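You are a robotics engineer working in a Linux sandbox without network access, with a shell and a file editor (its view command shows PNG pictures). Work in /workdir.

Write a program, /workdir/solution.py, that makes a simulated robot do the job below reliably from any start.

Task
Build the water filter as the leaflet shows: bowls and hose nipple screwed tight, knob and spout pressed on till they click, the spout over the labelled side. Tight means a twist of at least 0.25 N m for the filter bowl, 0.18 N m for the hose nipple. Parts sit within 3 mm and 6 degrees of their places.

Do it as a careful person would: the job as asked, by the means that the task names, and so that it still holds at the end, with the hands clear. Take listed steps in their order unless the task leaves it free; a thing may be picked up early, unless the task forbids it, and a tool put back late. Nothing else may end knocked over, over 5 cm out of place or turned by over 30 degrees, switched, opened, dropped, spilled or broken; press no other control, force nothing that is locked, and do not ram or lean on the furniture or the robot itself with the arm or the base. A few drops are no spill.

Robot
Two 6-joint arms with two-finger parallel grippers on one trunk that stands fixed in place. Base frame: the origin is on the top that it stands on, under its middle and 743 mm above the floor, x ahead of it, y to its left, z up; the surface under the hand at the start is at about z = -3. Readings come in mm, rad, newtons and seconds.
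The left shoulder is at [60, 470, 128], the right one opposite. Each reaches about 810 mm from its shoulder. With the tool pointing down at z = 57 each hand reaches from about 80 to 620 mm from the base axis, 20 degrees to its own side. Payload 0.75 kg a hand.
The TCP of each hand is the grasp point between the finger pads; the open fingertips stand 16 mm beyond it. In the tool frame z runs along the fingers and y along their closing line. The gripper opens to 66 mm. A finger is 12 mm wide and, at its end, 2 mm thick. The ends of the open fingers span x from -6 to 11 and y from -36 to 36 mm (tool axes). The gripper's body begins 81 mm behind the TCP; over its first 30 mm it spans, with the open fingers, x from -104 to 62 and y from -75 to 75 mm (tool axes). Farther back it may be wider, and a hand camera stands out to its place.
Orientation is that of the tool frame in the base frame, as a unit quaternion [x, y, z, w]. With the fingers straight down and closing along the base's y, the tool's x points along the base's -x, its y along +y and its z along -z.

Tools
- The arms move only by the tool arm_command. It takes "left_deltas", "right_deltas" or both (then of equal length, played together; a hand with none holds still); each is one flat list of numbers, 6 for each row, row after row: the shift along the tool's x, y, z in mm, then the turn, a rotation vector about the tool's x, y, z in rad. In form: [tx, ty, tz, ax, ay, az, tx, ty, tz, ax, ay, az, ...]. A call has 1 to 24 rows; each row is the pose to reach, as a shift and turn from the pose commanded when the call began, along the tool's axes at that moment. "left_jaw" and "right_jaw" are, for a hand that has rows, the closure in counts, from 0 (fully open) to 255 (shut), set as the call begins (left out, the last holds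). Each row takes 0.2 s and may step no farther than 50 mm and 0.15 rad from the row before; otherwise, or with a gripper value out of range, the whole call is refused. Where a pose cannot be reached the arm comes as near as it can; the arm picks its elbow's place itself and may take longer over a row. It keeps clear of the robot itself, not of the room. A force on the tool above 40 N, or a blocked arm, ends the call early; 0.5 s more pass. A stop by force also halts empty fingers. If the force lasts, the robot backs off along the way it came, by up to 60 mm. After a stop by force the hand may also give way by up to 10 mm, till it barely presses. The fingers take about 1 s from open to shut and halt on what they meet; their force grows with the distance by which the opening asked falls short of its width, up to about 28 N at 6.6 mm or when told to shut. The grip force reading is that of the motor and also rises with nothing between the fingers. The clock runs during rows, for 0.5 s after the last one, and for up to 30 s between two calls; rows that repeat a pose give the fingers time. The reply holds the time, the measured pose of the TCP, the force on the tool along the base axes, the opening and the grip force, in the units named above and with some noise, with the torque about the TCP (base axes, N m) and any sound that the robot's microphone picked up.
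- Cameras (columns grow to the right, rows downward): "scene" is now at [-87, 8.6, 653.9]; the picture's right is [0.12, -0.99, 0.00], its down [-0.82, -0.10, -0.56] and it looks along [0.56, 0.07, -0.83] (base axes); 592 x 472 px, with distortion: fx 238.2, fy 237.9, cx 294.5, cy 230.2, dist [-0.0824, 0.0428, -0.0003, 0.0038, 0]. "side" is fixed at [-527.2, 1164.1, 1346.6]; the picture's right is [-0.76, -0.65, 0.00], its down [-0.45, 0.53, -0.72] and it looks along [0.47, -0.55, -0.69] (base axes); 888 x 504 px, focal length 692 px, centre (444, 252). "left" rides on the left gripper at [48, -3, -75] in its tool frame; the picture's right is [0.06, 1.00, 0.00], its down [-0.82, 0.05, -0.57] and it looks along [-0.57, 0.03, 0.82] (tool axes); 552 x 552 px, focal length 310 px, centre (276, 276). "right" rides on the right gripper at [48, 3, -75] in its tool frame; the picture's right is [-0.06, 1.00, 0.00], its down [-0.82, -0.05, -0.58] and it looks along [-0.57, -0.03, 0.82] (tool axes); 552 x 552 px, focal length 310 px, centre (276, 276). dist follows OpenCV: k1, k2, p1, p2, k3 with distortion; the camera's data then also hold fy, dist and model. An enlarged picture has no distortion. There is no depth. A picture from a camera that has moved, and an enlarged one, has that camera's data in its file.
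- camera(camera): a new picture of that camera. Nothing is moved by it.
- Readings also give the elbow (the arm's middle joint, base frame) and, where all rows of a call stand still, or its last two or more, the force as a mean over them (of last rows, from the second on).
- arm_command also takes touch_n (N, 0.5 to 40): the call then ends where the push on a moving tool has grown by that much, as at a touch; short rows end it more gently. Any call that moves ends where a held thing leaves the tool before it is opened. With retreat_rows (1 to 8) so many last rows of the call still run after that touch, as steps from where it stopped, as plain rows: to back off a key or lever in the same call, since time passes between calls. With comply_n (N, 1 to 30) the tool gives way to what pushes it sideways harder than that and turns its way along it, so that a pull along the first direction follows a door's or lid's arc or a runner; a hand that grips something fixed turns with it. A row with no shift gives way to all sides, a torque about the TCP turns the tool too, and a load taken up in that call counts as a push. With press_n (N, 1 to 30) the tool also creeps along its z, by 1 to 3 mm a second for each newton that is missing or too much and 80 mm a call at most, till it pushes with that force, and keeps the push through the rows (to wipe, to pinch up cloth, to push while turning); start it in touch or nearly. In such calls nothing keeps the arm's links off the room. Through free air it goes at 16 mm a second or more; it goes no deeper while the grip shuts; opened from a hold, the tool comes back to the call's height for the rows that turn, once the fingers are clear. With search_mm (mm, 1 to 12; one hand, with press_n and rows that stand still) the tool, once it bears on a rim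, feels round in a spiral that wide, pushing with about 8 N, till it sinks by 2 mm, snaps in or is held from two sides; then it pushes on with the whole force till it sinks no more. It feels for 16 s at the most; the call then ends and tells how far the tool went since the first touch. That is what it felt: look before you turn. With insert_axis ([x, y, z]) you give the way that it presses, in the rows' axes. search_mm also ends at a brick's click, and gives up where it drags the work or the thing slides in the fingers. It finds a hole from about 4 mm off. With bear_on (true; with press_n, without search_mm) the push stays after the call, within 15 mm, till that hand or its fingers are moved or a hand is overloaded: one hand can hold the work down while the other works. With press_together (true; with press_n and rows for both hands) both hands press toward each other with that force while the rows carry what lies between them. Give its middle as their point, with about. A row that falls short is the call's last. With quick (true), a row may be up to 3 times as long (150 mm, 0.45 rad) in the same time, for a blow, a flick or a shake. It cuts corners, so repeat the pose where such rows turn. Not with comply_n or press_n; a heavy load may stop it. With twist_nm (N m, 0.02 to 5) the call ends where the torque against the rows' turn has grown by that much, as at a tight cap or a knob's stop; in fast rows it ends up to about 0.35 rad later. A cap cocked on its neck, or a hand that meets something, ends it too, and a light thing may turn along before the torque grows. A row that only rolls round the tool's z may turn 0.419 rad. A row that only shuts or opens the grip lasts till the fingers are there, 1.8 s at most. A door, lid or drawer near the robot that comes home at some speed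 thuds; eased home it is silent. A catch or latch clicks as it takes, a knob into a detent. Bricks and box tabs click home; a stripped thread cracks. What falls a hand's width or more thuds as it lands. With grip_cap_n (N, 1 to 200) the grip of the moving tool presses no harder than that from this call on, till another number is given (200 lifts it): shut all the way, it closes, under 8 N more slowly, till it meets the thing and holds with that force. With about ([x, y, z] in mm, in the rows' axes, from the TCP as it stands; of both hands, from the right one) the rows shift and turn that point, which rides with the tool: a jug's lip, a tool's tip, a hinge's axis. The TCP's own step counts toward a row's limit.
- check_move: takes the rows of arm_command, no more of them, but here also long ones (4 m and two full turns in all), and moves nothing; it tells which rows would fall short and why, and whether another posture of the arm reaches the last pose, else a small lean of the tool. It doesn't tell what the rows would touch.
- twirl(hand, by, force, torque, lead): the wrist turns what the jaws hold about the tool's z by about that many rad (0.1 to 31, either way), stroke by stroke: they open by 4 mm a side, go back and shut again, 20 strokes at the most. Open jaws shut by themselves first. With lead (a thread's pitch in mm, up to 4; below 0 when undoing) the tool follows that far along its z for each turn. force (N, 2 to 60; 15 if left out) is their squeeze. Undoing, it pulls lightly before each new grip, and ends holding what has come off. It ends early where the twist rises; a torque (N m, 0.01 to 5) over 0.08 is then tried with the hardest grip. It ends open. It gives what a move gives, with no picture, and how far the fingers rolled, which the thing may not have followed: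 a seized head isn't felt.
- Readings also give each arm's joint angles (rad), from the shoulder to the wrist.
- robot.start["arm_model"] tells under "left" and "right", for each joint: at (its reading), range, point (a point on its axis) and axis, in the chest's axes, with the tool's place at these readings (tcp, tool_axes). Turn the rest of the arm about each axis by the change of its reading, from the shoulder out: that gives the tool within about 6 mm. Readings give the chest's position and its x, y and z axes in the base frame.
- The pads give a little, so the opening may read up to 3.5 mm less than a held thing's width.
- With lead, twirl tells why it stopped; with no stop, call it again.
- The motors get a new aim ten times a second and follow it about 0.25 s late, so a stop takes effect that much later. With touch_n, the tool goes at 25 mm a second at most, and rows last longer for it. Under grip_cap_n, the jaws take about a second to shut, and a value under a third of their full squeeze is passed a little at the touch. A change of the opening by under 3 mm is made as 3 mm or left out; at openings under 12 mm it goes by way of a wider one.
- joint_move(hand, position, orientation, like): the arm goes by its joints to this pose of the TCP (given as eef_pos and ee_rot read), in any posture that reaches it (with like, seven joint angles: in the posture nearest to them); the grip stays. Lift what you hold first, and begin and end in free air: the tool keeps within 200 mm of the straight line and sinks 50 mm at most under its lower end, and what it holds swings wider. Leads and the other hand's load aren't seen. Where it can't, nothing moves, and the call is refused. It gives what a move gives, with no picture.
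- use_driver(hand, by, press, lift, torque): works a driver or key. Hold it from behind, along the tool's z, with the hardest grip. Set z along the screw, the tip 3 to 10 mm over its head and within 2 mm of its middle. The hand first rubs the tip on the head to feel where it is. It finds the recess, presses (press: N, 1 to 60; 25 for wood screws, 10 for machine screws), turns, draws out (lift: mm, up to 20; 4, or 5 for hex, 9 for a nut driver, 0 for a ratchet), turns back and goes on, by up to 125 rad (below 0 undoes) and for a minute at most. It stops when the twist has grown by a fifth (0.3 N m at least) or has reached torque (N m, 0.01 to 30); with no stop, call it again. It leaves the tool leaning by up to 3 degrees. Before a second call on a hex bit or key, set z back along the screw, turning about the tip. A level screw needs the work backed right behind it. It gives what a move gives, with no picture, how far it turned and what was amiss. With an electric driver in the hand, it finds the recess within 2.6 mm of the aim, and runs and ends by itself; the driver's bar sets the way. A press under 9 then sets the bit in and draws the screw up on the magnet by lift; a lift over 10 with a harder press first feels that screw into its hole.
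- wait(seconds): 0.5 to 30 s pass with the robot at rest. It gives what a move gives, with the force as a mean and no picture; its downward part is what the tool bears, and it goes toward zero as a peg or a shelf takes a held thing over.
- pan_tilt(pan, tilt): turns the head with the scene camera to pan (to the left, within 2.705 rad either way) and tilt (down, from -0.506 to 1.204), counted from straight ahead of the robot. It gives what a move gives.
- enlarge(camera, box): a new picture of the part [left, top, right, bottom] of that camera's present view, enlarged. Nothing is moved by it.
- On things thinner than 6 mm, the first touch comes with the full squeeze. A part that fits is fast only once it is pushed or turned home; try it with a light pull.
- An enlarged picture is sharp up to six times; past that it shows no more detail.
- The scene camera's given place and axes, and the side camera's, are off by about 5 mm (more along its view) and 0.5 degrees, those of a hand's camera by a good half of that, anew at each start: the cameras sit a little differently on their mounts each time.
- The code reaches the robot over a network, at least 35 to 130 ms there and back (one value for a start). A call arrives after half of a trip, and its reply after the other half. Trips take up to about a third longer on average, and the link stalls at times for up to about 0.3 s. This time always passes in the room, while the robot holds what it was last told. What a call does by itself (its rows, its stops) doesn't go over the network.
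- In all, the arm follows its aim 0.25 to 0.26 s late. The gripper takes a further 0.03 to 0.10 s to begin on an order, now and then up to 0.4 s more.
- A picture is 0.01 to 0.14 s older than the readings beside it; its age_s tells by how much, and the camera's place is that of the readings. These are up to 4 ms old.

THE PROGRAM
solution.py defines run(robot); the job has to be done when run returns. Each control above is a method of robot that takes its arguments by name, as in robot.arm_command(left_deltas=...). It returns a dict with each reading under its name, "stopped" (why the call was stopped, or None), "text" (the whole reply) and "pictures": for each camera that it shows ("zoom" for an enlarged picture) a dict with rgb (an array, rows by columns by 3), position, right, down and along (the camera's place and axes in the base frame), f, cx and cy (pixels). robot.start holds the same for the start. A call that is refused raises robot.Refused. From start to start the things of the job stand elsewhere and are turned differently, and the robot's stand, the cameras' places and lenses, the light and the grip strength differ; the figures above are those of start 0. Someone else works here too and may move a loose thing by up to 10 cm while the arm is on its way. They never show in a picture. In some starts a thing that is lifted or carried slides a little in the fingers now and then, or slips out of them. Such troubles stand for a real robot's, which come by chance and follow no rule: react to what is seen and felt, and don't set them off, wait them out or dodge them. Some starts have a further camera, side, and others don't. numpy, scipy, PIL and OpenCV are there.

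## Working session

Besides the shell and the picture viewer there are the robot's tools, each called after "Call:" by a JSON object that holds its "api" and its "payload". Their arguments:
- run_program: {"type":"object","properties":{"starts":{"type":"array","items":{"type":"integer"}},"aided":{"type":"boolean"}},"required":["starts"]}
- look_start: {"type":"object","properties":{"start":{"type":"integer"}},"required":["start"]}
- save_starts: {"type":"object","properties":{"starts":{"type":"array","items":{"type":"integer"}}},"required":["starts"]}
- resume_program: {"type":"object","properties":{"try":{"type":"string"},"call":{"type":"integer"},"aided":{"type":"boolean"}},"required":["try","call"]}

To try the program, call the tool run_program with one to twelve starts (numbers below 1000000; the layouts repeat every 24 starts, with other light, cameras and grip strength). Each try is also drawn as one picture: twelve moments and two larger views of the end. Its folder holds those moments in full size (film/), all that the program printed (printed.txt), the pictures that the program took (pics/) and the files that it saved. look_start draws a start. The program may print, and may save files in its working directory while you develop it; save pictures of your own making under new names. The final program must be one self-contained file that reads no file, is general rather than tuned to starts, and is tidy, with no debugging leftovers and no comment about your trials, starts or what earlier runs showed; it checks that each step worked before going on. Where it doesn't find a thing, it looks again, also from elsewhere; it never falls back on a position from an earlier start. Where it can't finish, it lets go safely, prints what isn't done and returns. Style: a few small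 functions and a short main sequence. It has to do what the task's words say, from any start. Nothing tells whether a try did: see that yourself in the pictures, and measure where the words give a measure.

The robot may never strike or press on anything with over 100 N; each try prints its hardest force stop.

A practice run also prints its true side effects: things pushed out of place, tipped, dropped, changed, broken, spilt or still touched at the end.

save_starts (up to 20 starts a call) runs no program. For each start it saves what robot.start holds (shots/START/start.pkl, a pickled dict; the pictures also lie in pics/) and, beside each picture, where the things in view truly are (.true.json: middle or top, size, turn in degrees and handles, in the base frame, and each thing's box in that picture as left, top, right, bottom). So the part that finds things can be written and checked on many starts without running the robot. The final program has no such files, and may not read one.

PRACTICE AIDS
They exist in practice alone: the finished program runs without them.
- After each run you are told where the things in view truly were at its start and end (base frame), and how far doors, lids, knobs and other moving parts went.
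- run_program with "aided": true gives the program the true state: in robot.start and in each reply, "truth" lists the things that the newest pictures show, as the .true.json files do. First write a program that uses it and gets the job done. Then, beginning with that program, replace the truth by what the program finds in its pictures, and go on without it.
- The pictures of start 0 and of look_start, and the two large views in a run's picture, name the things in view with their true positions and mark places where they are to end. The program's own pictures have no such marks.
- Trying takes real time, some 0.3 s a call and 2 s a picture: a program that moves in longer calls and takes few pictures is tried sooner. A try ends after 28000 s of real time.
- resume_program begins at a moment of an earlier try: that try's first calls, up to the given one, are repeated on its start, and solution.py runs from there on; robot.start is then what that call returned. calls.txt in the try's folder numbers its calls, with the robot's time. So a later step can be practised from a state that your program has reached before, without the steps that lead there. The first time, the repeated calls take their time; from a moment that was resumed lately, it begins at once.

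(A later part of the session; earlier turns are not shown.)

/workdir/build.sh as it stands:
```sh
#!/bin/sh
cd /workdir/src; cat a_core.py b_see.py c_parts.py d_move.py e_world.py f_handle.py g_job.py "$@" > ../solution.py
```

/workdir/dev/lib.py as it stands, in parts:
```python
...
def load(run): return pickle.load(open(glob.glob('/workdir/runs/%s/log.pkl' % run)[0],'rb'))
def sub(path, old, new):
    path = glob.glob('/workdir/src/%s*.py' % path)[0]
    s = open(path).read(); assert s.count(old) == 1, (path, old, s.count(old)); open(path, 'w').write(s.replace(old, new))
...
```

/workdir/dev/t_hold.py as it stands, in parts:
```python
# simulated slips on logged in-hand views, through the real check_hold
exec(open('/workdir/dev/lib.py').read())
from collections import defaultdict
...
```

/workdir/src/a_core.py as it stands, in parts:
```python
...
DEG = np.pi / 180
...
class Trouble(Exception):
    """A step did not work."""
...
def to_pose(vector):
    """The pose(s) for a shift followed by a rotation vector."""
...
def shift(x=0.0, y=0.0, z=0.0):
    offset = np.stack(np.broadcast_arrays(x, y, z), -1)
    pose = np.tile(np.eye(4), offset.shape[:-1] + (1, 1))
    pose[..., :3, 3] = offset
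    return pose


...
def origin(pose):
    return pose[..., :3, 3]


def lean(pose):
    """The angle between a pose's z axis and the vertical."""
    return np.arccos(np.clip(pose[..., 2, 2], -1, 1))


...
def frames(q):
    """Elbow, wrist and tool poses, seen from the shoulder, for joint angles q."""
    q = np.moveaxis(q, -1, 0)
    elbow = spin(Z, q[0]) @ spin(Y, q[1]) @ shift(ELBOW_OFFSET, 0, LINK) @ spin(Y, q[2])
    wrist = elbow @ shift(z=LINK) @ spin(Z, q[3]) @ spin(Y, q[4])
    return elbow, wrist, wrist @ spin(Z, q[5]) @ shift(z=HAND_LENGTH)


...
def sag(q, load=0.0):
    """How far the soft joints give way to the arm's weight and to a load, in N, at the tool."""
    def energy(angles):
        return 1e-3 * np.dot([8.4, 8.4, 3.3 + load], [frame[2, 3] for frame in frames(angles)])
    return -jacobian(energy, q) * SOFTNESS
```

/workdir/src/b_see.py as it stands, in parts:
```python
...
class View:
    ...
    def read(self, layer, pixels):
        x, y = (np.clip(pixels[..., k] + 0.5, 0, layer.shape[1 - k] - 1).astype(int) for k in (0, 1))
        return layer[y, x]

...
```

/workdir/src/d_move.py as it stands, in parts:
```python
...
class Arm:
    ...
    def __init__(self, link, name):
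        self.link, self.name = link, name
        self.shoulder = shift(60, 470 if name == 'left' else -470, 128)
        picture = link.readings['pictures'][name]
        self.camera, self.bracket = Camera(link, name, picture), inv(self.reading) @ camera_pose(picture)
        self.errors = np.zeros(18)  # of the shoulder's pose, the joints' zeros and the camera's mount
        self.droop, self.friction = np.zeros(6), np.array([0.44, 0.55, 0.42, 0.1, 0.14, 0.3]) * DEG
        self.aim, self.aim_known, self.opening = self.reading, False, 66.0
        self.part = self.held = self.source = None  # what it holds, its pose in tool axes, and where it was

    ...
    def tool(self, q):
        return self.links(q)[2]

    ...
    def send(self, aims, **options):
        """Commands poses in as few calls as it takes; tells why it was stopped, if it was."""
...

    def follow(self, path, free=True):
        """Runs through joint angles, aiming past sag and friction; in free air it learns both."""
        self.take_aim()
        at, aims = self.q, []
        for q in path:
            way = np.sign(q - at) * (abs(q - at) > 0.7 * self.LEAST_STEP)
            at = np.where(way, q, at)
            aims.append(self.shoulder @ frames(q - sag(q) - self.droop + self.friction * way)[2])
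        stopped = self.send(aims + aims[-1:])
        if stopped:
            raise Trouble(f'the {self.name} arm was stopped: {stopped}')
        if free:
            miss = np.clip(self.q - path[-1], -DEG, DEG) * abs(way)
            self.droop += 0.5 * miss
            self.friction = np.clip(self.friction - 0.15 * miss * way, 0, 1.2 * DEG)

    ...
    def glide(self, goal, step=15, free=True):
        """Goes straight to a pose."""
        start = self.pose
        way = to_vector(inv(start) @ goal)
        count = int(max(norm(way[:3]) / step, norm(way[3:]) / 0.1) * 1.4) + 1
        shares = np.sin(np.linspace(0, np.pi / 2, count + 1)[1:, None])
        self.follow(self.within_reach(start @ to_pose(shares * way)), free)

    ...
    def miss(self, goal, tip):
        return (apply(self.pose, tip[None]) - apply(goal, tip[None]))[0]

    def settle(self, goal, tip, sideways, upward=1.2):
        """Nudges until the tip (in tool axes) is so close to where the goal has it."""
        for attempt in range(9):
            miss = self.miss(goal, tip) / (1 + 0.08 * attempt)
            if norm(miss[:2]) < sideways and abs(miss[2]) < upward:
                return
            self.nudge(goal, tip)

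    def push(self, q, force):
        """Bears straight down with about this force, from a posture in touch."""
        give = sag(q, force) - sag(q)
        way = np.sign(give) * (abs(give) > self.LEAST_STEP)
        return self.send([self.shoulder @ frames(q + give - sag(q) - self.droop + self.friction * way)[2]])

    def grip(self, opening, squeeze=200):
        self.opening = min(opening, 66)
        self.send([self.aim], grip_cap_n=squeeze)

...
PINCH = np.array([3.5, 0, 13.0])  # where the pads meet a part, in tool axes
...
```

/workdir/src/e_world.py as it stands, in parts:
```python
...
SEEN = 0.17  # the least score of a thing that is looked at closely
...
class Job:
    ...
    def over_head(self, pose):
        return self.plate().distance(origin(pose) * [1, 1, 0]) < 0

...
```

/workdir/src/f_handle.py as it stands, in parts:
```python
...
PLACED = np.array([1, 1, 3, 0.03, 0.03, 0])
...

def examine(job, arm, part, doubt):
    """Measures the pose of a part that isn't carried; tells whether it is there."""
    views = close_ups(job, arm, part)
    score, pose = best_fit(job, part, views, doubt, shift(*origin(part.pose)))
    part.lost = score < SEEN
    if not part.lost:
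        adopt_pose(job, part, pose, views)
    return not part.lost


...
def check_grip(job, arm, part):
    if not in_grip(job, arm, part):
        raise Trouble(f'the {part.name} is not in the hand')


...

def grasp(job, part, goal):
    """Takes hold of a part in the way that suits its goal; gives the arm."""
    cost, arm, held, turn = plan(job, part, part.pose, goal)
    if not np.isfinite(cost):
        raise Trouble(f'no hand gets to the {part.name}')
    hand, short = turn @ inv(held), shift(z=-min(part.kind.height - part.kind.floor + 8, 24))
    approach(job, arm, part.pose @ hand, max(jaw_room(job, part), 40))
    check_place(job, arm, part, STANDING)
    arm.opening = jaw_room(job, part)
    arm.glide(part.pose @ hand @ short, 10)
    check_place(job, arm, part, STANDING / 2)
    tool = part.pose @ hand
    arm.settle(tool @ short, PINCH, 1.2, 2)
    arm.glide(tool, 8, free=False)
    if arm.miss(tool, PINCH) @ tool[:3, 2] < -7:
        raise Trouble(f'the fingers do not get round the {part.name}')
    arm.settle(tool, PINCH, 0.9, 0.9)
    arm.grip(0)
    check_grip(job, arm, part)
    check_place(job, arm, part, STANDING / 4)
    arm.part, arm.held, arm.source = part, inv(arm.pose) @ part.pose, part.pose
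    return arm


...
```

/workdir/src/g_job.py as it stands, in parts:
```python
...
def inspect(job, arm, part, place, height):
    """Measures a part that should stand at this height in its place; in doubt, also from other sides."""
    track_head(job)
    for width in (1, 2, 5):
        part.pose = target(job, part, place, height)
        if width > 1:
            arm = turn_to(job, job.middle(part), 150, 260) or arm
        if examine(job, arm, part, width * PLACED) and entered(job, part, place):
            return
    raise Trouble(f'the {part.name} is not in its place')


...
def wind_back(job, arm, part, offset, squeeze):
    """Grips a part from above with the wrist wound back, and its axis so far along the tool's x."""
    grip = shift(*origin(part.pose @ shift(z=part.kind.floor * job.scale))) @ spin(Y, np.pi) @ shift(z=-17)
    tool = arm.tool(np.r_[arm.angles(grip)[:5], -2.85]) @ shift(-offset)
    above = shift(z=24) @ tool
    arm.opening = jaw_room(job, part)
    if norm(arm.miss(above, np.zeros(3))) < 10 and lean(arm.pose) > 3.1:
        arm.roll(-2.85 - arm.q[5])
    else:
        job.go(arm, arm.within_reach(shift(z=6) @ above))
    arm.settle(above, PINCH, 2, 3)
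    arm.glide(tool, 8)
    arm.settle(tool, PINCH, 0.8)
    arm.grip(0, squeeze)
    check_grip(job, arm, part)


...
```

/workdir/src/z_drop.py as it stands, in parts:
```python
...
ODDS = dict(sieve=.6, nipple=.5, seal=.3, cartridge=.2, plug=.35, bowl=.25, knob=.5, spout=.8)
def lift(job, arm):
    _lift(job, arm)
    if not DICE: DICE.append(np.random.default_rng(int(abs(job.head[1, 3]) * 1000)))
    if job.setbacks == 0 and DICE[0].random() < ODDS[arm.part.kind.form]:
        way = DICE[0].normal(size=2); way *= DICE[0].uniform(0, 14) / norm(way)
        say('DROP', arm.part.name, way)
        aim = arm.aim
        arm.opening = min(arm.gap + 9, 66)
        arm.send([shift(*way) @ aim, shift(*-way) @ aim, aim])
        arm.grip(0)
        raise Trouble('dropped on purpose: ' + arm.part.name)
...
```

```bash
cd /workdir && python - <<'E'
exec(open('/workdir/dev/lib.py').read())
sub('d_', "np.array([0.44, 0.55, 0.42, 0.1, 0.14, 0.3]) * DEG", "np.array([0.38, 0.15, 0.2, 0.1, 0.08, 0.3]) * DEG")
sub('d_', '''    def follow(self, path, free=True):
''', '''    def aim_for(self, q, way, give=0):
        """The command that brings the joints, turning this way, to q; their friction grows with their load."""
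        sagging = sag(q)
        return self.shoulder @ frames(q + give - sagging - self.droop + (self.friction + abs(sagging) / 2) * way)[2]

    def follow(self, path, free=True):
''')
sub('d_', "aims.append(self.shoulder @ frames(q - sag(q) - self.droop + self.friction * way)[2])", "aims.append(self.aim_for(q, way))")
sub('d_', '''            self.droop += 0.5 * miss
            self.friction = np.clip(self.friction - 0.15 * miss * way, 0, 1.2 * DEG)''', '''            self.droop = np.clip(self.droop + 0.5 * miss, -0.7 * DEG, 0.7 * DEG)
            self.friction = np.clip(self.friction - 0.15 * miss * way, 0, 0.7 * DEG)''')
sub('d_', '''        way = np.sign(give) * (abs(give) > self.LEAST_STEP)
        return self.send([self.shoulder @ frames(q + give - sag(q) - self.droop + self.friction * way)[2]])''', '''        return self.send([self.aim_for(q, np.sign(give) * (abs(give) > self.LEAST_STEP), give)])''')
sub('d_', "for attempt in range(9):", "for attempt in range(14):")
sub('f_', '''def grasp(job, part, goal):''', '''def close_on(job, arm, part, tool, squeeze=200):
    """Slides the open fingers round a part and grips it."""
    arm.glide(tool, 8, free=False)
    if arm.miss(tool, PINCH) @ tool[:3, 2] < -7:
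        raise Trouble(f'the fingers do not get round the {part.name}')
    arm.settle(tool, PINCH, 0.85, 1)
    arm.grip(0, squeeze)
    check_grip(job, arm, part)


def grasp(job, part, goal):''')
sub('f_', '''    arm.settle(tool @ short, PINCH, 1.2, 2)
    arm.glide(tool, 8, free=False)
    if arm.miss(tool, PINCH) @ tool[:3, 2] < -7:
        raise Trouble(f'the fingers do not get round the {part.name}')
    arm.settle(tool, PINCH, 0.9, 0.9)
    arm.grip(0)
    check_grip(job, arm, part)
''', '''    arm.settle(tool @ short, PINCH, 1.2, 2)
    close_on(job, arm, part, tool)
''')
sub('g_', '''    arm.glide(tool, 8)
    arm.settle(tool, PINCH, 0.8)
    arm.grip(0, squeeze)
    check_grip(job, arm, part)
''', '''    close_on(job, arm, part, tool, squeeze)
''')
sub('f_', '''def examine(job, arm, part, doubt):
    """Measures the pose of a part that isn't carried; tells whether it is there."""''', '''def examine(job, arm, part, doubt, least=SEEN):
    """Measures the pose of a part that isn't carried; tells whether it is there, with at `least` that score."""''')
sub('f_', "part.lost = score < SEEN", "part.lost = score < least")
sub('g_', '''    for width in (1, 2, 5):
''', '''    for width, least in ((1, 0.48 * part.kind.usual), (2, 0.4 * part.kind.usual), (5, SEEN)):
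''')
sub('g_', "width * PLACED) and", "width * PLACED, least) and")
sub('f_', '''def lift(job, arm):
    arm.glide(''', '''def lift(job, arm):
    """Lifts the held part free; one that stands crooked in the head is first set upright."""
    pose = arm.pose @ arm.held
    if job.over_head(pose) and 0.07 < lean(pose) < 0.4:
        righting = to_pose(np.r_[origin(pose) + [0, 0, 4], np.cross(pose[:3, 2], [0, 0, 1])])
        arm.glide(righting @ shift(*-origin(pose)) @ arm.pose, 6, free=False)
    arm.glide(''')
E
./build.sh z_dev.py; python dev/lint.py | tail -5
```

```text
unused {'X', '_'}
unused methods []
1913 lines; longer than 120: [334, 705, 1022, 1154, 1180, 1293, 1579, 1848, 1849, 1857, 1858, 1863, 1872, 1874, 1877, 1878, 1879, 1880, 1882, 1883, 1884, 1885, 1895, 1913]
```

Call:
{"api": "run_program", "payload": {"starts": [12,13,14,15,16,17,18,19,20,21]}}

```text
start 12: the program ran to its end; ended at 1338 s after 964 calls; force stops 0; side effects: none; picture: runs/025_start12/film.png
truly, at the start (base frame, mm): rubber seal middle [249.0, 540.0, 18.0], turned -84.0 degrees; sediment cartridge middle [448.0, 340.0, 47.0], turned -121.0 degrees; end plug middle [190.0, -159.0, 12.0], turned -118.0 degrees; rubber seal middle [257.0, 460.0, 18.0], turned -84.0 degrees; carbon cartridge middle [456.0, 450.0, 47.0], turned -110.0 degrees; end plug middle [169.0, -49.0, 12.0], turned -98.0 degrees; rubber seal middle [266.0, 380.0, 18.0], turned -84.0 degrees; clay cartridge middle [427.0, 245.0, 47.0], turned -59.0 degrees; end plug middle [276.0, -170.0, 12.0], turned -104.0 degrees; inlet sieve middle [373.0, 342.0, 13.0], turned -80.0 degrees; filter bowl middle [460.0, 89.0, 66.0], turned -87.0 degrees; filter bowl middle [445.0, -87.0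, 66.0], turned -115.0 degrees; filter bowl middle [485.0, -203.0, 66.0], turned -78.0 degrees; hose nipple middle [343.0, 485.0, 21.0], turned -105.0 degrees; filter tap knob middle [136.0, -230.0, 10.0], turned -63.0 degrees; filter spout middle [404.0, -304.0, 97.0], turned -128.0 degrees
truly, at the end (base frame, mm): rubber seal middle [287.0, 200.0, 36.0], turned -131.0 degrees; sediment cartridge middle [288.0, 200.0, 81.0], turned -152.0 degrees; end plug middle [285.0, 111.0, 131.0], turned -104.0 degrees; rubber seal middle [282.0, 21.0, 36.0], turned -145.0 degrees; carbon cartridge middle [285.0, 110.0, 81.0], turned -171.0 degrees; end plug middle [288.0, 199.0, 132.0], turned -70.0 degrees; rubber seal middle [286.0, 110.0, 36.0], turned -148.0 degrees; clay cartridge middle [283.0, 20.0, 81.0], turned -91.0 degrees; end plug middle [284.0, 21.0, 132.0], turned -151.0 degrees; inlet sieve middle [290.0, 274.0, 52.0], turned -98.0 degrees; filter bowl middle [288.0, 200.0, 104.0], turned -68.0 degrees; filter bowl middle [286.0, 110.0, 104.0], turned -141.0 degrees; filter bowl middle [284.0, 20.0, 104.0], turned -28.0 degrees; hose nipple middle [290.0, 274.0, 66.0], turned -28.0 degrees; filter tap knob middle [305.0, -58.0, 53.0], turned -170.0 degrees; filter spout middle [223.0, -56.0, 115.0], turned -92.0 degrees
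The filter is built.
real 1790 s, cpu 148, 209 MB

start 13: the program ran to its end; ended at 1468 s after 1065 calls; force stops 0; side effects: none; picture: runs/025_start13/film.png
truly, at the start (base frame, mm): rubber seal middle [295.0, 490.0, 11.0], turned -101.0 degrees; sediment cartridge middle [460.0, 319.0, 38.0], turned -127.0 degrees; end plug middle [90.0, -117.0, 3.0], turned -128.0 degrees; rubber seal middle [282.0, 422.0, 11.0], turned -101.0 degrees; carbon cartridge middle [481.0, 403.0, 38.0], turned -78.0 degrees; end plug middle [156.0, -100.0, 3.0], turned -110.0 degrees; rubber seal middle [269.0, 354.0, 11.0], turned -101.0 degrees; clay cartridge middle [447.0, 137.0, 38.0], turned -85.0 degrees; end plug middle [325.0, -228.0, 3.0], turned -105.0 degrees; inlet sieve middle [447.0, 252.0, 4.0], turned -95.0 degrees; filter bowl middle [396.0, -43.0, 56.0], turned -91.0 degrees; filter bowl middle [506.0, -132.0, 56.0], turned -108.0 degrees; filter bowl middle [423.0, -276.0, 56.0], turned -87.0 degrees; hose nipple middle [392.0, 433.0, 12.0], turned -109.0 degrees; filter tap knob middle [340.0, -293.0, 2.0], turned -101.0 degrees; filter spout middle [331.0, -373.0, 87.0], turned -85.0 degrees
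truly, at the end (base frame, mm): rubber seal middle [296.0, 4.0, 27.0], turned 179.0 degrees; sediment cartridge middle [306.0, 181.0, 71.0], turned -160.0 degrees; end plug middle [301.0, 92.0, 121.0], turned -86.0 degrees; rubber seal middle [301.0, 92.0, 27.0], turned -151.0 degrees; carbon cartridge middle [301.0, 92.0, 71.0], turned -95.0 degrees; end plug middle [305.0, 181.0, 121.0], turned -83.0 degrees; rubber seal middle [306.0, 181.0, 27.0], turned -149.0 degrees; clay cartridge middle [296.0, 5.0, 71.0], turned -117.0 degrees; end plug middle [296.0, 5.0, 120.0], turned -168.0 degrees; inlet sieve middle [310.0, 253.0, 43.0], turned -58.0 degrees; filter bowl middle [306.0, 181.0, 93.0], turned -153.0 degrees; filter bowl middle [301.0, 93.0, 93.0], turned -108.0 degrees; filter bowl middle [296.0, 5.0, 93.0], turned -114.0 degrees; hose nipple middle [309.0, 253.0, 56.0], turned 71.0 degrees; filter tap knob middle [316.0, -72.0, 43.0], turned -165.0 degrees; filter spout middle [235.0, -67.0, 104.0], turned -94.0 degrees
Setback: the nipple does not get tight.
The filter is built.
real 1938 s, cpu 159, 211 MB

start 14: the program ran to its end; ended at 681 s after 495 calls; force stops 0; side effects: none; picture: runs/025_start14/film.png
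truly, at the start (base frame, mm): rubber seal middle [196.0, 450.0, 9.0], turned -94.0 degrees; sediment cartridge middle [471.0, 229.0, 43.0], turned -89.0 degrees; end plug middle [203.0, -277.0, 4.0], turned -89.0 degrees; rubber seal middle [191.0, 376.0, 9.0], turned -94.0 degrees; carbon cartridge middle [404.0, 377.0, 43.0], turned -101.0 degrees; end plug middle [441.0, -124.0, 4.0], turned -82.0 degrees; rubber seal middle [186.0, 303.0, 9.0], turned -94.0 degrees; clay cartridge middle [405.0, 175.0, 43.0], turned -65.0 degrees; end plug middle [400.0, -299.0, 4.0], turned -73.0 degrees; inlet sieve middle [284.0, 302.0, 5.0], turned -115.0 degrees; filter bowl middle [442.0, -38.0, 64.0], turned -75.0 degrees; filter bowl middle [459.0, -197.0, 64.0], turned -97.0 degrees; filter bowl middle [528.0, -299.0, 64.0], turned -120.0 degrees; hose nipple middle [473.0, 288.0, 14.0], turned -58.0 degrees; filter tap knob middle [285.0, -379.0, 3.0], turned -75.0 degrees; filter spout middle [412.0, -407.0, 99.0], turned -95.0 degrees
truly, at the end (base frame, mm): rubber seal middle [306.0, -100.0, 31.0], turned -16.0 degrees; sediment cartridge middle [302.0, 99.0, 81.0], turned -117.0 degrees; end plug middle [302.0, 98.0, 136.0], turned -177.0 degrees; rubber seal middle [305.0, 0.0, 31.0], turned -168.0 degrees; carbon cartridge middle [304.0, -1.0, 81.0], turned -145.0 degrees; end plug middle [441.0, -124.0, 4.0], turned -82.0 degrees; rubber seal middle [301.0, 98.0, 31.0], turned -155.0 degrees; clay cartridge middle [307.0, -100.0, 81.0], turned -62.0 degrees; end plug middle [304.0, -1.0, 136.0], turned -109.0 degrees; inlet sieve middle [300.0, 180.0, 49.0], turned -130.0 degrees; filter bowl middle [442.0, -38.0, 64.0], turned -75.0 degrees; filter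 bowl middle [459.0, -197.0, 64.0], turned -97.0 degrees; filter bowl middle [528.0, -299.0, 64.0], turned -120.0 degrees; hose nipple middle [300.0, 180.0, 64.0], turned 110.0 degrees; filter tap knob middle [285.0, -379.0, 3.0], turned -75.0 degrees; filter spout middle [412.0, -407.0, 99.0], turned -95.0 degrees
Setback: no plug is within reach.
Setback: no plug is within reach.
Setback: no plug is within reach.
Setback: no plug is within reach.
Setback: no plug is within reach.
Not fitted: plug, bowl, bowl, bowl, knob, spout
real 866 s, cpu 139, 211 MB

start 15: the program ran to its end; ended at 1181 s after 831 calls; force stops 0; side effects: none; picture: runs/025_start15/film.png
truly, at the start (base frame, mm): rubber seal middle [286.0, 507.0, 19.0], turned -98.0 degrees; sediment cartridge middle [497.0, 304.0, 51.0], turned -117.0 degrees; end plug middle [300.0, -226.0, 13.0], turned -62.0 degrees; rubber seal middle [276.0, 433.0, 19.0], turned -98.0 degrees; carbon cartridge middle [461.0, 433.0, 51.0], turned -78.0 degrees; end plug middle [169.0, -105.0, 13.0], turned -116.0 degrees; rubber seal middle [266.0, 360.0, 19.0], turned -98.0 degrees; clay cartridge middle [485.0, 224.0, 51.0], turned -76.0 degrees; end plug middle [326.0, -166.0, 13.0], turned -109.0 degrees; inlet sieve middle [399.0, 379.0, 14.0], turned -109.0 degrees; filter bowl middle [478.0, 64.0, 72.0], turned -103.0 degrees; filter bowl middle [396.0, -87.0, 72.0], turned -92.0 degrees; filter bowl middle [413.0, -247.0, 72.0], turned -100.0 degrees; hose nipple middle [365.0, 460.0, 22.0], turned -88.0 degrees; filter tap knob middle [104.0, -170.0, 11.0], turned -102.0 degrees; filter spout middle [364.0, -345.0, 106.0], turned -87.0 degrees
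truly, at the end (base frame, mm): rubber seal middle [300.0, 192.0, 39.0], turned -148.0 degrees; sediment cartridge middle [300.0, 193.0, 88.0], turned -135.0 degrees; end plug middle [295.0, 97.0, 143.0], turned 85.0 degrees; rubber seal middle [295.0, 96.0, 39.0], turned -160.0 degrees; carbon cartridge middle [295.0, 96.0, 88.0], turned -156.0 degrees; end plug middle [301.0, 192.0, 144.0], turned -89.0 degrees; rubber seal middle [290.0, -2.0, 39.0], turned -146.0 degrees; clay cartridge middle [290.0, -2.0, 88.0], turned -110.0 degrees; end plug middle [290.0, -2.0, 142.0], turned -128.0 degrees; inlet sieve middle [305.0, 274.0, 57.0], turned -158.0 degrees; filter bowl middle [301.0, 193.0, 113.0], turned -79.0 degrees; filter bowl middle [295.0, 96.0, 113.0], turned -38.0 degrees; filter bowl middle [289.0, -2.0, 113.0], turned -46.0 degrees; hose nipple middle [305.0, 273.0, 72.0], turned 17.0 degrees; filter tap knob middle [310.0, -88.0, 57.0], turned 149.0 degrees; filter spout middle [221.0, -82.0, 125.0], turned -95.0 degrees
The filter is built.
real 1576 s, cpu 141, 218 MB

start 16: the program ran to its end; ended at 1215 s after 837 calls; force stops 0; side effects: none; picture: runs/025_start16/film.png
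truly, at the start (base frame, mm): rubber seal middle [294.0, 563.0, 19.0], turned -92.0 degrees; sediment cartridge middle [441.0, 348.0, 53.0], turned -68.0 degrees; end plug middle [120.0, -109.0, 13.0], turned -58.0 degrees; rubber seal middle [292.0, 491.0, 19.0], turned -92.0 degrees; carbon cartridge middle [443.0, 476.0, 53.0], turned -96.0 degrees; end plug middle [231.0, -159.0, 13.0], turned -107.0 degrees; rubber seal middle [289.0, 419.0, 19.0], turned -92.0 degrees; clay cartridge middle [411.0, 166.0, 53.0], turned -59.0 degrees; end plug middle [287.0, -143.0, 13.0], turned -110.0 degrees; inlet sieve middle [404.0, 271.0, 14.0], turned -76.0 degrees; filter bowl middle [433.0, 11.0, 74.0], turned -97.0 degrees; filter bowl middle [413.0, -95.0, 74.0], turned -93.0 degrees; filter bowl middle [370.0, -213.0, 74.0], turned -113.0 degrees; hose nipple middle [366.0, 481.0, 23.0], turned -78.0 degrees; filter tap knob middle [168.0, -211.0, 12.0], turned -123.0 degrees; filter spout middle [239.0, -317.0, 110.0], turned -89.0 degrees
truly, at the end (base frame, mm): rubber seal middle [300.0, 241.0, 40.0], turned -142.0 degrees; sediment cartridge middle [299.0, 240.0, 91.0], turned -89.0 degrees; end plug middle [298.0, 240.0, 148.0], turned -4.0 degrees; rubber seal middle [291.0, 140.0, 40.0], turned -143.0 degrees; carbon cartridge middle [289.0, 139.0, 91.0], turned -147.0 degrees; end plug middle [289.0, 139.0, 149.0], turned -83.0 degrees; rubber seal middle [280.0, 38.0, 40.0], turned -159.0 degrees; clay cartridge middle [278.0, 40.0, 91.0], turned -80.0 degrees; end plug middle [278.0, 40.0, 148.0], turned 34.0 degrees; inlet sieve middle [308.0, 323.0, 59.0], turned -39.0 degrees; filter bowl middle [299.0, 240.0, 117.0], turned -129.0 degrees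; filter bowl middle [289.0, 140.0, 117.0], turned -171.0 degrees; filter bowl middle [279.0, 39.0, 117.0], turned -86.0 degrees; hose nipple middle [307.0, 323.0, 74.0], turned 107.0 degrees; filter tap knob middle [297.0, -50.0, 59.0], turned 126.0 degrees; filter spout middle [205.0, -40.0, 129.0], turned -97.0 degrees
The filter is built.
real 1622 s, cpu 140, 213 MB

start 17: the program ran to its end; ended at 1331 s after 933 calls; force stops 0; side effects: none; picture: runs/025_start17/film.png
truly, at the start (base frame, mm): rubber seal middle [257.0, 532.0, 11.0], turned -92.0 degrees; sediment cartridge middle [450.0, 310.0, 42.0], turned -121.0 degrees; end plug middle [92.0, -110.0, 6.0], turned -117.0 degrees; rubber seal middle [255.0, 455.0, 11.0], turned -92.0 degrees; carbon cartridge middle [411.0, 444.0, 42.0], turned -68.0 degrees; end plug middle [263.0, -193.0, 6.0], turned -73.0 degrees; rubber seal middle [252.0, 377.0, 11.0], turned -92.0 degrees; clay cartridge middle [441.0, 165.0, 42.0], turned -81.0 degrees; end plug middle [237.0, -128.0, 6.0], turned -87.0 degrees; inlet sieve middle [374.0, 273.0, 7.0], turned -70.0 degrees; filter bowl middle [396.0, 76.0, 61.0], turned -85.0 degrees; filter bowl middle [439.0, -18.0, 61.0], turned -69.0 degrees; filter bowl middle [476.0, -177.0, 61.0], turned -109.0 degrees; hose nipple middle [419.0, 379.0, 15.0], turned -97.0 degrees; filter tap knob middle [147.0, -201.0, 5.0], turned -109.0 degrees; filter spout middle [348.0, -337.0, 92.0], turned -123.0 degrees
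truly, at the end (base frame, mm): rubber seal middle [288.0, 207.0, 30.0], turned -140.0 degrees; sediment cartridge middle [286.0, 206.0, 76.0], turned -138.0 degrees; end plug middle [286.0, 206.0, 127.0], turned -74.0 degrees; rubber seal middle [284.0, 26.0, 30.0], turned -169.0 degrees; carbon cartridge middle [285.0, 116.0, 76.0], turned -130.0 degrees; end plug middle [283.0, 26.0, 127.0], turned -15.0 degrees; rubber seal middle [285.0, 118.0, 30.0], turned -154.0 degrees; clay cartridge middle [283.0, 26.0, 76.0], turned -112.0 degrees; end plug middle [285.0, 116.0, 126.0], turned -58.0 degrees; inlet sieve middle [289.0, 280.0, 47.0], turned -118.0 degrees; filter bowl middle [287.0, 206.0, 99.0], turned 126.0 degrees; filter bowl middle [285.0, 116.0, 99.0], turned 126.0 degrees; filter bowl middle [282.0, 26.0, 99.0], turned 103.0 degrees; hose nipple middle [289.0, 280.0, 60.0], turned 6.0 degrees; filter tap knob middle [304.0, -52.0, 47.0], turned 132.0 degrees; filter spout middle [221.0, -50.0, 110.0], turned -91.0 degrees
Setback: the knob is not where it was.
The filter is built.
real 1817 s, cpu 166, 210 MB

start 18: the program ran to its end; ended at 1471 s after 1000 calls; force stops 0; side effects: none; picture: runs/025_start18/film.png
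truly, at the start (base frame, mm): rubber seal middle [142.0, 238.0, 11.0], turned -99.0 degrees; sediment cartridge middle [370.0, 157.0, 43.0], turned -107.0 degrees; end plug middle [163.0, -299.0, 5.0], turned -120.0 degrees; rubber seal middle [130.0, 163.0, 11.0], turned -99.0 degrees; carbon cartridge middle [375.0, 291.0, 43.0], turned -116.0 degrees; end plug middle [393.0, -315.0, 5.0], turned -80.0 degrees; rubber seal middle [119.0, 88.0, 11.0], turned -99.0 degrees; clay cartridge middle [415.0, 54.0, 43.0], turned -65.0 degrees; end plug middle [340.0, -338.0, 5.0], turned -80.0 degrees; inlet sieve middle [249.0, 180.0, 6.0], turned -80.0 degrees; filter bowl middle [396.0, -127.0, 63.0], turned -65.0 degrees; filter bowl middle [410.0, -219.0, 63.0], turned -80.0 degrees; filter bowl middle [486.0, -305.0, 63.0], turned -71.0 degrees; hose nipple middle [242.0, 261.0, 15.0], turned -72.0 degrees; filter tap knob middle [176.0, -362.0, 4.0], turned -87.0 degrees; filter spout middle [319.0, -481.0, 96.0], turned -117.0 degrees
truly, at the end (base frame, mm): rubber seal middle [280.0, -171.0, 31.0], turned 36.0 degrees; sediment cartridge middle [273.0, 22.0, 79.0], turned -120.0 degrees; end plug middle [277.0, -74.0, 132.0], turned -117.0 degrees; rubber seal middle [277.0, -74.0, 31.0], turned 57.0 degrees; carbon cartridge middle [277.0, -75.0, 79.0], turned -129.0 degrees; end plug middle [280.0, -169.0, 132.0], turned 90.0 degrees; rubber seal middle [272.0, 22.0, 31.0], turned 177.0 degrees; clay cartridge middle [280.0, -170.0, 79.0], turned -48.0 degrees; end plug middle [273.0, 22.0, 132.0], turned -92.0 degrees; inlet sieve middle [269.0, 100.0, 49.0], turned -93.0 degrees; filter bowl middle [272.0, 21.0, 103.0], turned 168.0 degrees; filter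 bowl middle [276.0, -74.0, 103.0], turned 153.0 degrees; filter bowl middle [280.0, -169.0, 103.0], turned 161.0 degrees; hose nipple middle [269.0, 100.0, 63.0], turned -41.0 degrees; filter tap knob middle [308.0, -251.0, 49.0], turned -144.0 degrees; filter spout middle [221.0, -255.0, 115.0], turned -86.0 degrees
Setback: the left arm finds no clear way.
The filter is built.
real 1990 s, cpu 195, 210 MB

start 19: the program ran to its end; ended at 1333 s after 897 calls; force stops 0; side effects: none; picture: runs/025_start19/film.png
truly, at the start (base frame, mm): rubber seal middle [263.0, 449.0, 15.0], turned -121.0 degrees; sediment cartridge middle [423.0, 186.0, 49.0], turned -128.0 degrees; end plug middle [165.0, -144.0, 9.0], turned -105.0 degrees; rubber seal middle [223.0, 382.0, 15.0], turned -121.0 degrees; carbon cartridge middle [506.0, 315.0, 49.0], turned -107.0 degrees; end plug middle [176.0, -264.0, 9.0], turned -113.0 degrees; rubber seal middle [183.0, 316.0, 15.0], turned -121.0 degrees; clay cartridge middle [484.0, 49.0, 49.0], turned -120.0 degrees; end plug middle [251.0, -315.0, 9.0], turned -117.0 degrees; inlet sieve middle [378.0, 122.0, 11.0], turned -122.0 degrees; filter bowl middle [423.0, -62.0, 70.0], turned -116.0 degrees; filter bowl middle [426.0, -229.0, 70.0], turned -100.0 degrees; filter bowl middle [391.0, -324.0, 70.0], turned -94.0 degrees; hose nipple middle [378.0, 340.0, 19.0], turned -90.0 degrees; filter tap knob middle [117.0, -269.0, 8.0], turned -82.0 degrees; filter spout middle [321.0, -404.0, 105.0], turned -122.0 degrees
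truly, at the end (base frame, mm): rubber seal middle [282.0, 95.0, 36.0], turned -155.0 degrees; sediment cartridge middle [283.0, 94.0, 87.0], turned -146.0 degrees; end plug middle [283.0, 94.0, 142.0], turned -123.0 degrees; rubber seal middle [276.0, -5.0, 36.0], turned -152.0 degrees; carbon cartridge middle [276.0, -6.0, 87.0], turned -141.0 degrees; end plug middle [276.0, -6.0, 142.0], turned 169.0 degrees; rubber seal middle [270.0, -104.0, 36.0], turned -171.0 degrees; clay cartridge middle [271.0, -105.0, 87.0], turned -153.0 degrees; end plug middle [271.0, -104.0, 142.0], turned -105.0 degrees; inlet sieve middle [287.0, 176.0, 55.0], turned 158.0 degrees; filter bowl middle [282.0, 94.0, 112.0], turned 174.0 degrees; filter bowl middle [276.0, -5.0, 112.0], turned -125.0 degrees; filter bowl middle [270.0, -105.0, 112.0], turned -87.0 degrees; hose nipple middle [287.0, 176.0, 70.0], turned 156.0 degrees; filter tap knob middle [291.0, -193.0, 55.0], turned 169.0 degrees; filter spout middle [199.0, -187.0, 124.0], turned -93.0 degrees
Setback: the nipple is not where it was.
The filter is built.
real 1748 s, cpu 162, 210 MB

start 20: the program ran to its end; ended at 1232 s after 891 calls; force stops 0; side effects: none; picture: runs/025_start20/film.png
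truly, at the start (base frame, mm): rubber seal middle [229.0, 539.0, 11.0], turned -95.0 degrees; sediment cartridge middle [494.0, 256.0, 40.0], turned -114.0 degrees; end plug middle [101.0, -142.0, 5.0], turned -63.0 degrees; rubber seal middle [222.0, 461.0, 11.0], turned -95.0 degrees; carbon cartridge middle [508.0, 380.0, 40.0], turned -117.0 degrees; end plug middle [286.0, -144.0, 5.0], turned -129.0 degrees; rubber seal middle [215.0, 383.0, 11.0], turned -95.0 degrees; clay cartridge middle [452.0, 159.0, 40.0], turned -70.0 degrees; end plug middle [304.0, -221.0, 5.0], turned -89.0 degrees; inlet sieve middle [453.0, 320.0, 6.0], turned -121.0 degrees; filter bowl middle [446.0, 6.0, 59.0], turned -68.0 degrees; filter bowl middle [435.0, -110.0, 59.0], turned -111.0 degrees; filter bowl middle [462.0, -201.0, 59.0], turned -86.0 degrees; hose nipple middle [386.0, 432.0, 14.0], turned -75.0 degrees; filter tap knob middle [179.0, -106.0, 4.0], turned -55.0 degrees; filter spout middle [310.0, -375.0, 89.0], turned -71.0 degrees
truly, at the end (base frame, mm): rubber seal middle [314.0, 185.0, 29.0], turned -142.0 degrees; sediment cartridge middle [314.0, 186.0, 73.0], turned -115.0 degrees; end plug middle [314.0, 186.0, 124.0], turned -19.0 degrees; rubber seal middle [308.0, 9.0, 29.0], turned 159.0 degrees; carbon cartridge middle [310.0, 98.0, 73.0], turned -148.0 degrees; end plug middle [310.0, 98.0, 123.0], turned -115.0 degrees; rubber seal middle [310.0, 98.0, 29.0], turned -157.0 degrees; clay cartridge middle [308.0, 9.0, 73.0], turned -86.0 degrees; end plug middle [309.0, 10.0, 122.0], turned -120.0 degrees; inlet sieve middle [317.0, 257.0, 45.0], turned -108.0 degrees; filter bowl middle [314.0, 185.0, 96.0], turned -8.0 degrees; filter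 bowl middle [311.0, 97.0, 96.0], turned -82.0 degrees; filter bowl middle [308.0, 10.0, 96.0], turned 3.0 degrees; hose nipple middle [317.0, 258.0, 58.0], turned 171.0 degrees; filter tap knob middle [328.0, -67.0, 46.0], turned -145.0 degrees; filter spout middle [248.0, -64.0, 107.0], turned -92.0 degrees
The filter is built.
real 1560 s, cpu 141, 210 MB

start 21: the program ran to its end; ended at 1235 s after 873 calls; force stops 0; side effects: none; picture: runs/025_start21/film.png
truly, at the start (base frame, mm): rubber seal middle [248.0, 543.0, 13.0], turned -86.0 degrees; sediment cartridge middle [417.0, 328.0, 44.0], turned -96.0 degrees; end plug middle [205.0, -116.0, 7.0], turned -127.0 degrees; rubber seal middle [253.0, 465.0, 13.0], turned -86.0 degrees; carbon cartridge middle [497.0, 439.0, 44.0], turned -63.0 degrees; end plug middle [154.0, -7.0, 7.0], turned -124.0 degrees; rubber seal middle [258.0, 387.0, 13.0], turned -86.0 degrees; clay cartridge middle [424.0, 253.0, 44.0], turned -118.0 degrees; end plug middle [334.0, -192.0, 7.0], turned -64.0 degrees; inlet sieve middle [333.0, 401.0, 8.0], turned -99.0 degrees; filter bowl middle [437.0, -21.0, 63.0], turned -100.0 degrees; filter bowl middle [402.0, -118.0, 63.0], turned -90.0 degrees; filter bowl middle [427.0, -235.0, 63.0], turned -101.0 degrees; hose nipple middle [385.0, 427.0, 16.0], turned -102.0 degrees; filter tap knob middle [258.0, -219.0, 6.0], turned -89.0 degrees; filter spout middle [225.0, -298.0, 95.0], turned -85.0 degrees
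truly, at the end (base frame, mm): rubber seal middle [290.0, 218.0, 32.0], turned -132.0 degrees; sediment cartridge middle [290.0, 217.0, 79.0], turned -113.0 degrees; end plug middle [285.0, 125.0, 130.0], turned -100.0 degrees; rubber seal middle [286.0, 126.0, 32.0], turned -146.0 degrees; carbon cartridge middle [285.0, 125.0, 79.0], turned 25.0 degrees; end plug middle [290.0, 217.0, 130.0], turned -96.0 degrees; rubber seal middle [282.0, 33.0, 32.0], turned -147.0 degrees; clay cartridge middle [282.0, 34.0, 79.0], turned -151.0 degrees; end plug middle [281.0, 34.0, 131.0], turned -7.0 degrees; inlet sieve middle [294.0, 294.0, 49.0], turned -118.0 degrees; filter bowl middle [290.0, 218.0, 102.0], turned -39.0 degrees; filter bowl middle [286.0, 126.0, 102.0], turned -58.0 degrees; filter bowl middle [281.0, 33.0, 102.0], turned -10.0 degrees; hose nipple middle [294.0, 294.0, 63.0], turned 146.0 degrees; filter tap knob middle [302.0, -48.0, 50.0], turned 179.0 degrees; filter spout middle [217.0, -43.0, 114.0], turned -93.0 degrees
The filter is built.
real 1664 s, cpu 151, 213 MB
```

```bash
cd /workdir; ls runs/025_start14/film; ./lg 025_start14 "STEP|take|TROUBLE|STOCK" | tail -16; echo; awk '/STEP 1 /,/STEP 2/' runs/025_start13/log.txt | grep -v "settle\|  head" | sed 's/  */ /g' | cut -c1-220; ./lg 025_start18 "STEP|take|TROUBLE|STOCK"
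```

```text
00_0s.png
01_41s.png
02_74s.png
03_103s.png
04_145s.png
05_180s.png
06_227s.png
07_290s.png
08_364s.png
09_451s.png
10_561s.png
11_681s.png
[355 517s] === STEP 7 clay cartridge
[355 517s] take clay cartridge left [406.9 171.7 -4.3] lean 0 cost 1.2 tilt 0.45
[387 555s] === STEP 8 plug
[387 555s] take plug right [206.4 -280.9 -4.3] lean 0 cost 2.0 tilt 0.60
[424 602s] === STEP 9 plug
[424 602s] take plug right [403.2 -301.8 -4.3] lean 0 cost 1.0 tilt 0.15
[457 640s] === STEP 10 plug
[457 640s] TROUBLE no plug is within reach ['choose', 'bring', 'fit', 'persist', 'run', '<module>']
[468 648s] STOCK 8 []
[468 648s] TROUBLE no plug is within reach ['choose', 'bring', 'fit', 'persist', 'run', '<module>']
[477 648s] STOCK 8 []
[477 648s] TROUBLE no plug is within reach ['choose', 'bring', 'fit', 'persist', 'run', '<module>']
[486 648s] STOCK 8 []
[486 648s] TROUBLE no plug is within reach ['choose', 'bring', 'fit', 'persist', 'run', '<module>']
[495 648s] STOCK 8 []
[495 648s] TROUBLE no plug is within reach ['choose', 'bring', 'fit', 'persist', 'run', '<module>']

[96 166s] === STEP 1 nipple
[96 166s] take nipple left [395.2 435.7 -4.1] lean 0 cost 0.3 tilt 0.00
[98 170s] see check_place nipple l score 0.34 0.35 moved [ 0.3 -0.3 0.3] tilt [-0. -0.2] head [ 50.5 403.3 -38.9] gap 45.9
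[100 172s] see check_place nipple l score 0.30 0.32 moved [-0.1 -0.1 0.2] tilt [-0. -0.2] head [ 50.5 403.2 -38.7] gap 45.9
[104 176s] see check_place nipple l score 0.27 0.28 moved [-0.2 -1.2 -0. ] tilt [-0.1 -0.3] head [ 50.3 401.8 -38.7] gap 25.8
[108 181s] see put nipple l score 0.32 0.36 0.30 0.17 0.31 0.34 0.30 0.26 0.33 moved [ 0.3 -0.3 -0.3] tilt [ 0.5 -0. ] head [ -1. 185.8 50.3] gap 25.8
[114 188s] lowered [-0.1 0.5 0.7] F [-5.2, 3.0, 5.6]
[121 193s] see inspect nipple l score 0.47 0.48 moved [1. 0. 1.3] tilt [-0.5 -0.1] head [ 0.8 184.3 18.4] gap 45.6
[129 216s] push 4 [ 0. -0.1 -0.5] F [2.7, -3.4, 10.6]
[130 225s] rolled 2.85 z 47.7 F [1.3, -1.5, 11.5] M [0.19, 0.13, 0.12] 26.9
[131 230s] rolled 2.84 z 46.9 F [1.6, -2.5, 3.2] M [0.1, 0.06, 0.14] 26.9
[138 241s] push 4 [-0. -0. -0.1] F [0.6, -1.5, 5.6]
[139 248s] rolled 2.83 z 45.5 F [-0.8, -0.4, 6.5] M [-0.04, 0.05, 0.12] 27.2
[140 253s] rolled 2.86 z 44.4 F [2.6, -3.3, 5.0] M [0.06, 0.07, 0.1] 27.2
[149 266s] push 4 [-0.1 -0. -0.2] F [2.0, -0.4, 7.8]
[150 275s] rolled 2.84 z 41.9 F [0.5, -0.7, 5.9] M [-0.03, 0.16, 0.13] 27.2
[151 280s] rolled 2.86 z 41.3 F [1.1, -2.2, 1.0] M [0.01, 0.01, 0.07] 27.2
[157 290s] push 4 [-0. -0.1 -0.1] F [1.4, -1.9, 7.3]
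[158 300s] rolled 2.84 z 38.3 F [3.0, -2.4, 2.1] M [-0.1, -0.07, 0.08] 26.9
[159 308s] rolled 2.86 z 38.1 F [2.8, -4.2, 2.7] M [-0.13, -0.09, 0.12] 9.5
[164 311s] see inspect nipple l score 0.47 0.50 moved [0.4 0.5 0.5] tilt [ 0.7 -0.6] head [ 0.1 184.7 11.7] gap 45.9
[192 360s] tightened nipple 0.13 0.17/27 0.20/27 0.20/27 0.28/27 0.31/27 0.19/27 0.30/27 0.27/27 0.24/27 0.27/27 0.26/27 0.20/27 0.21/27 0.26/26 0.29/26 0.32/26 0.30/26 0.28/26 0.31/27
[195 360s] see inspect nipple l score 0.43 0.43 moved [0.7 0.3 0.6] tilt [-0.1 -0.4] head [ 0.5 184.4 11.8] gap 45.6
[221 392s] tightened nipple 0.18 0.25/26 0.29/26 0.33/26 0.28/26 0.35/26 0.36/27 0.38/27 0.36/27 0.30/27 0.28/27 0.26/27 0.28/27 0.32/27 0.30/27 0.35/26 0.35/26 0.36/26 0.28/26 0.31/26
[224 392s] see inspect nipple l score 0.44 0.46 moved [0.5 0.3 1. ] tilt [ 0. -0.7] head [ 0.3 184.5 12.3] gap 45.6
[249 422s] tightened nipple 0.16 0.16/27 0.32/26 0.30/26 0.34/26 0.30/26 0.34/26 0.26/27 0.32/27 0.25/27 0.28/27 0.31/27 0.27/27 0.31/27 0.29/27 0.32/27 0.33/27 0.34/26 0.34/26 0.30/26
[252 422s] see inspect nipple l score 0.47 0.49 moved [0.8 0.5 0.6] tilt [-0.4 -0.8] head [ 0.6 184.7 11.8] gap 45.6
[277 453s] tightened nipple 0.16 0.21/27 0.28/26 0.28/26 0.28/26 0.42/26 0.31/26 0.34/27 0.32/27 0.30/27 0.25/27 0.34/27 0.30/27 0.27/27 0.21/27 0.30/27 0.28/26 0.25/26 0.32/26 0.24/26
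[280 453s] see inspect nipple l score 0.41 0.43 moved [1.4 0.1 0.1] tilt [-0.7 -0.1] head [ 1.3 184.3 11.2] gap 45.6
[280 453s] TROUBLE the nipple does not get tight ['screw', 'fasten', 'fit', 'persist', 'run', '<module>']
[291 459s] STOCK 8 []
[296 483s] push 4 [-0. -0.1 -0.1] F [1.9, -0.9, 5.8]
[297 485s] NEWS ['roll', '<genexpr>', 'run_down', 'screw'] stopped in row 3 (left hand): the torque grew by the amount asked; the commanded pose is now the measured one ['stopped in row 3 (left hand): the torque grew by 
[297 485s] rolled 0.22 z 37.1 F [1.3, -0.4, 0.8] M [0.04, 0.07, -0.22] 26.9
[303 488s] see inspect nipple l score 0.37 0.36 moved [ 0.7 -0.1 0.8] tilt [ 0.1 -0.3] head [ 0.5 184. 12.1] gap 45.6
[330 521s] tightened nipple 0.21 0.23/27 0.20/27 0.29/26 0.30/26 0.40/26 0.38/26 0.33/27 0.39/27 0.33/27 0.38/27 0.26/27 0.26/27 0.31/27 0.31/27 0.12/26 0.21/26 0.06/26 0.24/26 0.37/26
[333 521s] see inspect nipple l score 0.47 0.49 moved [ 0.9 -0.1 0.6] tilt [-0.3 -0.1] head [ 0.7 184.1 11.8] gap 45.6
[333 521s] === STEP 2 seal
[66 125s] STOCK 8 []
[66 125s] === STEP 0 sieve
[66 125s] take sieve left [249. 189.4 -4.1] lean 0 cost 0.6 tilt 0.00
[97 181s] === STEP 1 nipple
[97 181s] take nipple left [242.3 270. -4.1] lean 0 cost 0.3 tilt 0.00
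[183 334s] === STEP 2 seal
[183 334s] take seal right [119.7 97.3 11.8] lean 0 cost 4.7 tilt 0.15
[225 394s] === STEP 3 seal
[225 394s] take seal left [130.8 172.4 11.8] lean 0 cost 5.0 tilt 0.15
[281 470s] === STEP 4 seal
[281 470s] take seal left [141.7 247.3 11.8] lean 0 cost 6.7 tilt 0.60
[291 490s] TROUBLE the left arm finds no clear way ['route', 'go', 'carry', 'put', 'move', 'bring']
[319 524s] STOCK 8 [('seal', array([141.7, 246.2, 11.8]), 0)]
[319 524s] take seal left [141.7 246.2 11.8] lean 0 cost 6.8 tilt 0.60
[358 607s] === STEP 5 sediment cartridge
[358 607s] take sediment cartridge left [369.4 166.1 -4.1] lean 0 cost 0.1 tilt 0.15
[393 648s] === STEP 6 carbon cartridge
[393 648s] take carbon cartridge left [373.9 299.7 -4.1] lean 0 cost 0.6 tilt 0.30
[427 687s] === STEP 7 clay cartridge
[427 687s] take clay cartridge right [414.8 64. -4.1] lean 0 cost 1.1 tilt 0.45
[462 731s] === STEP 8 plug
[462 731s] take plug right [341.6 -328.8 -4.1] lean 0 cost 1.0 tilt 0.15
[495 769s] === STEP 9 plug
[495 769s] take plug right [164.5 -289.8 -4.1] lean 0 cost 0.8 tilt 0.00
[528 805s] === STEP 10 plug
[528 805s] take plug right [394.4 -305.4 -4.1] lean 0 cost 1.2 tilt -0.15
[560 848s] === STEP 11 bowl
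[560 848s] take bowl right [396.4 -117.1 -4.1] lean 0 cost 0.7 tilt 0.45
[707 1045s] === STEP 12 bowl
[707 1045s] take bowl right [410.8 -209.4 -4.1] lean 0 cost 0.1 tilt 0.15
[817 1209s] === STEP 13 bowl
[817 1209s] take bowl right [486.8 -295.6 -4.1] lean 0 cost 0.2 tilt 0.15
[919 1368s] === STEP 14 knob
[919 1368s] take knob right [177.7 -354. -4.1] lean 0 cost 0.7 tilt -0.15
[958 1416s] === STEP 15 spout
[958 1416s] take spout right [349.2 -488.1 14.8] lean 2 cost 2.4 tilt 0.75
```

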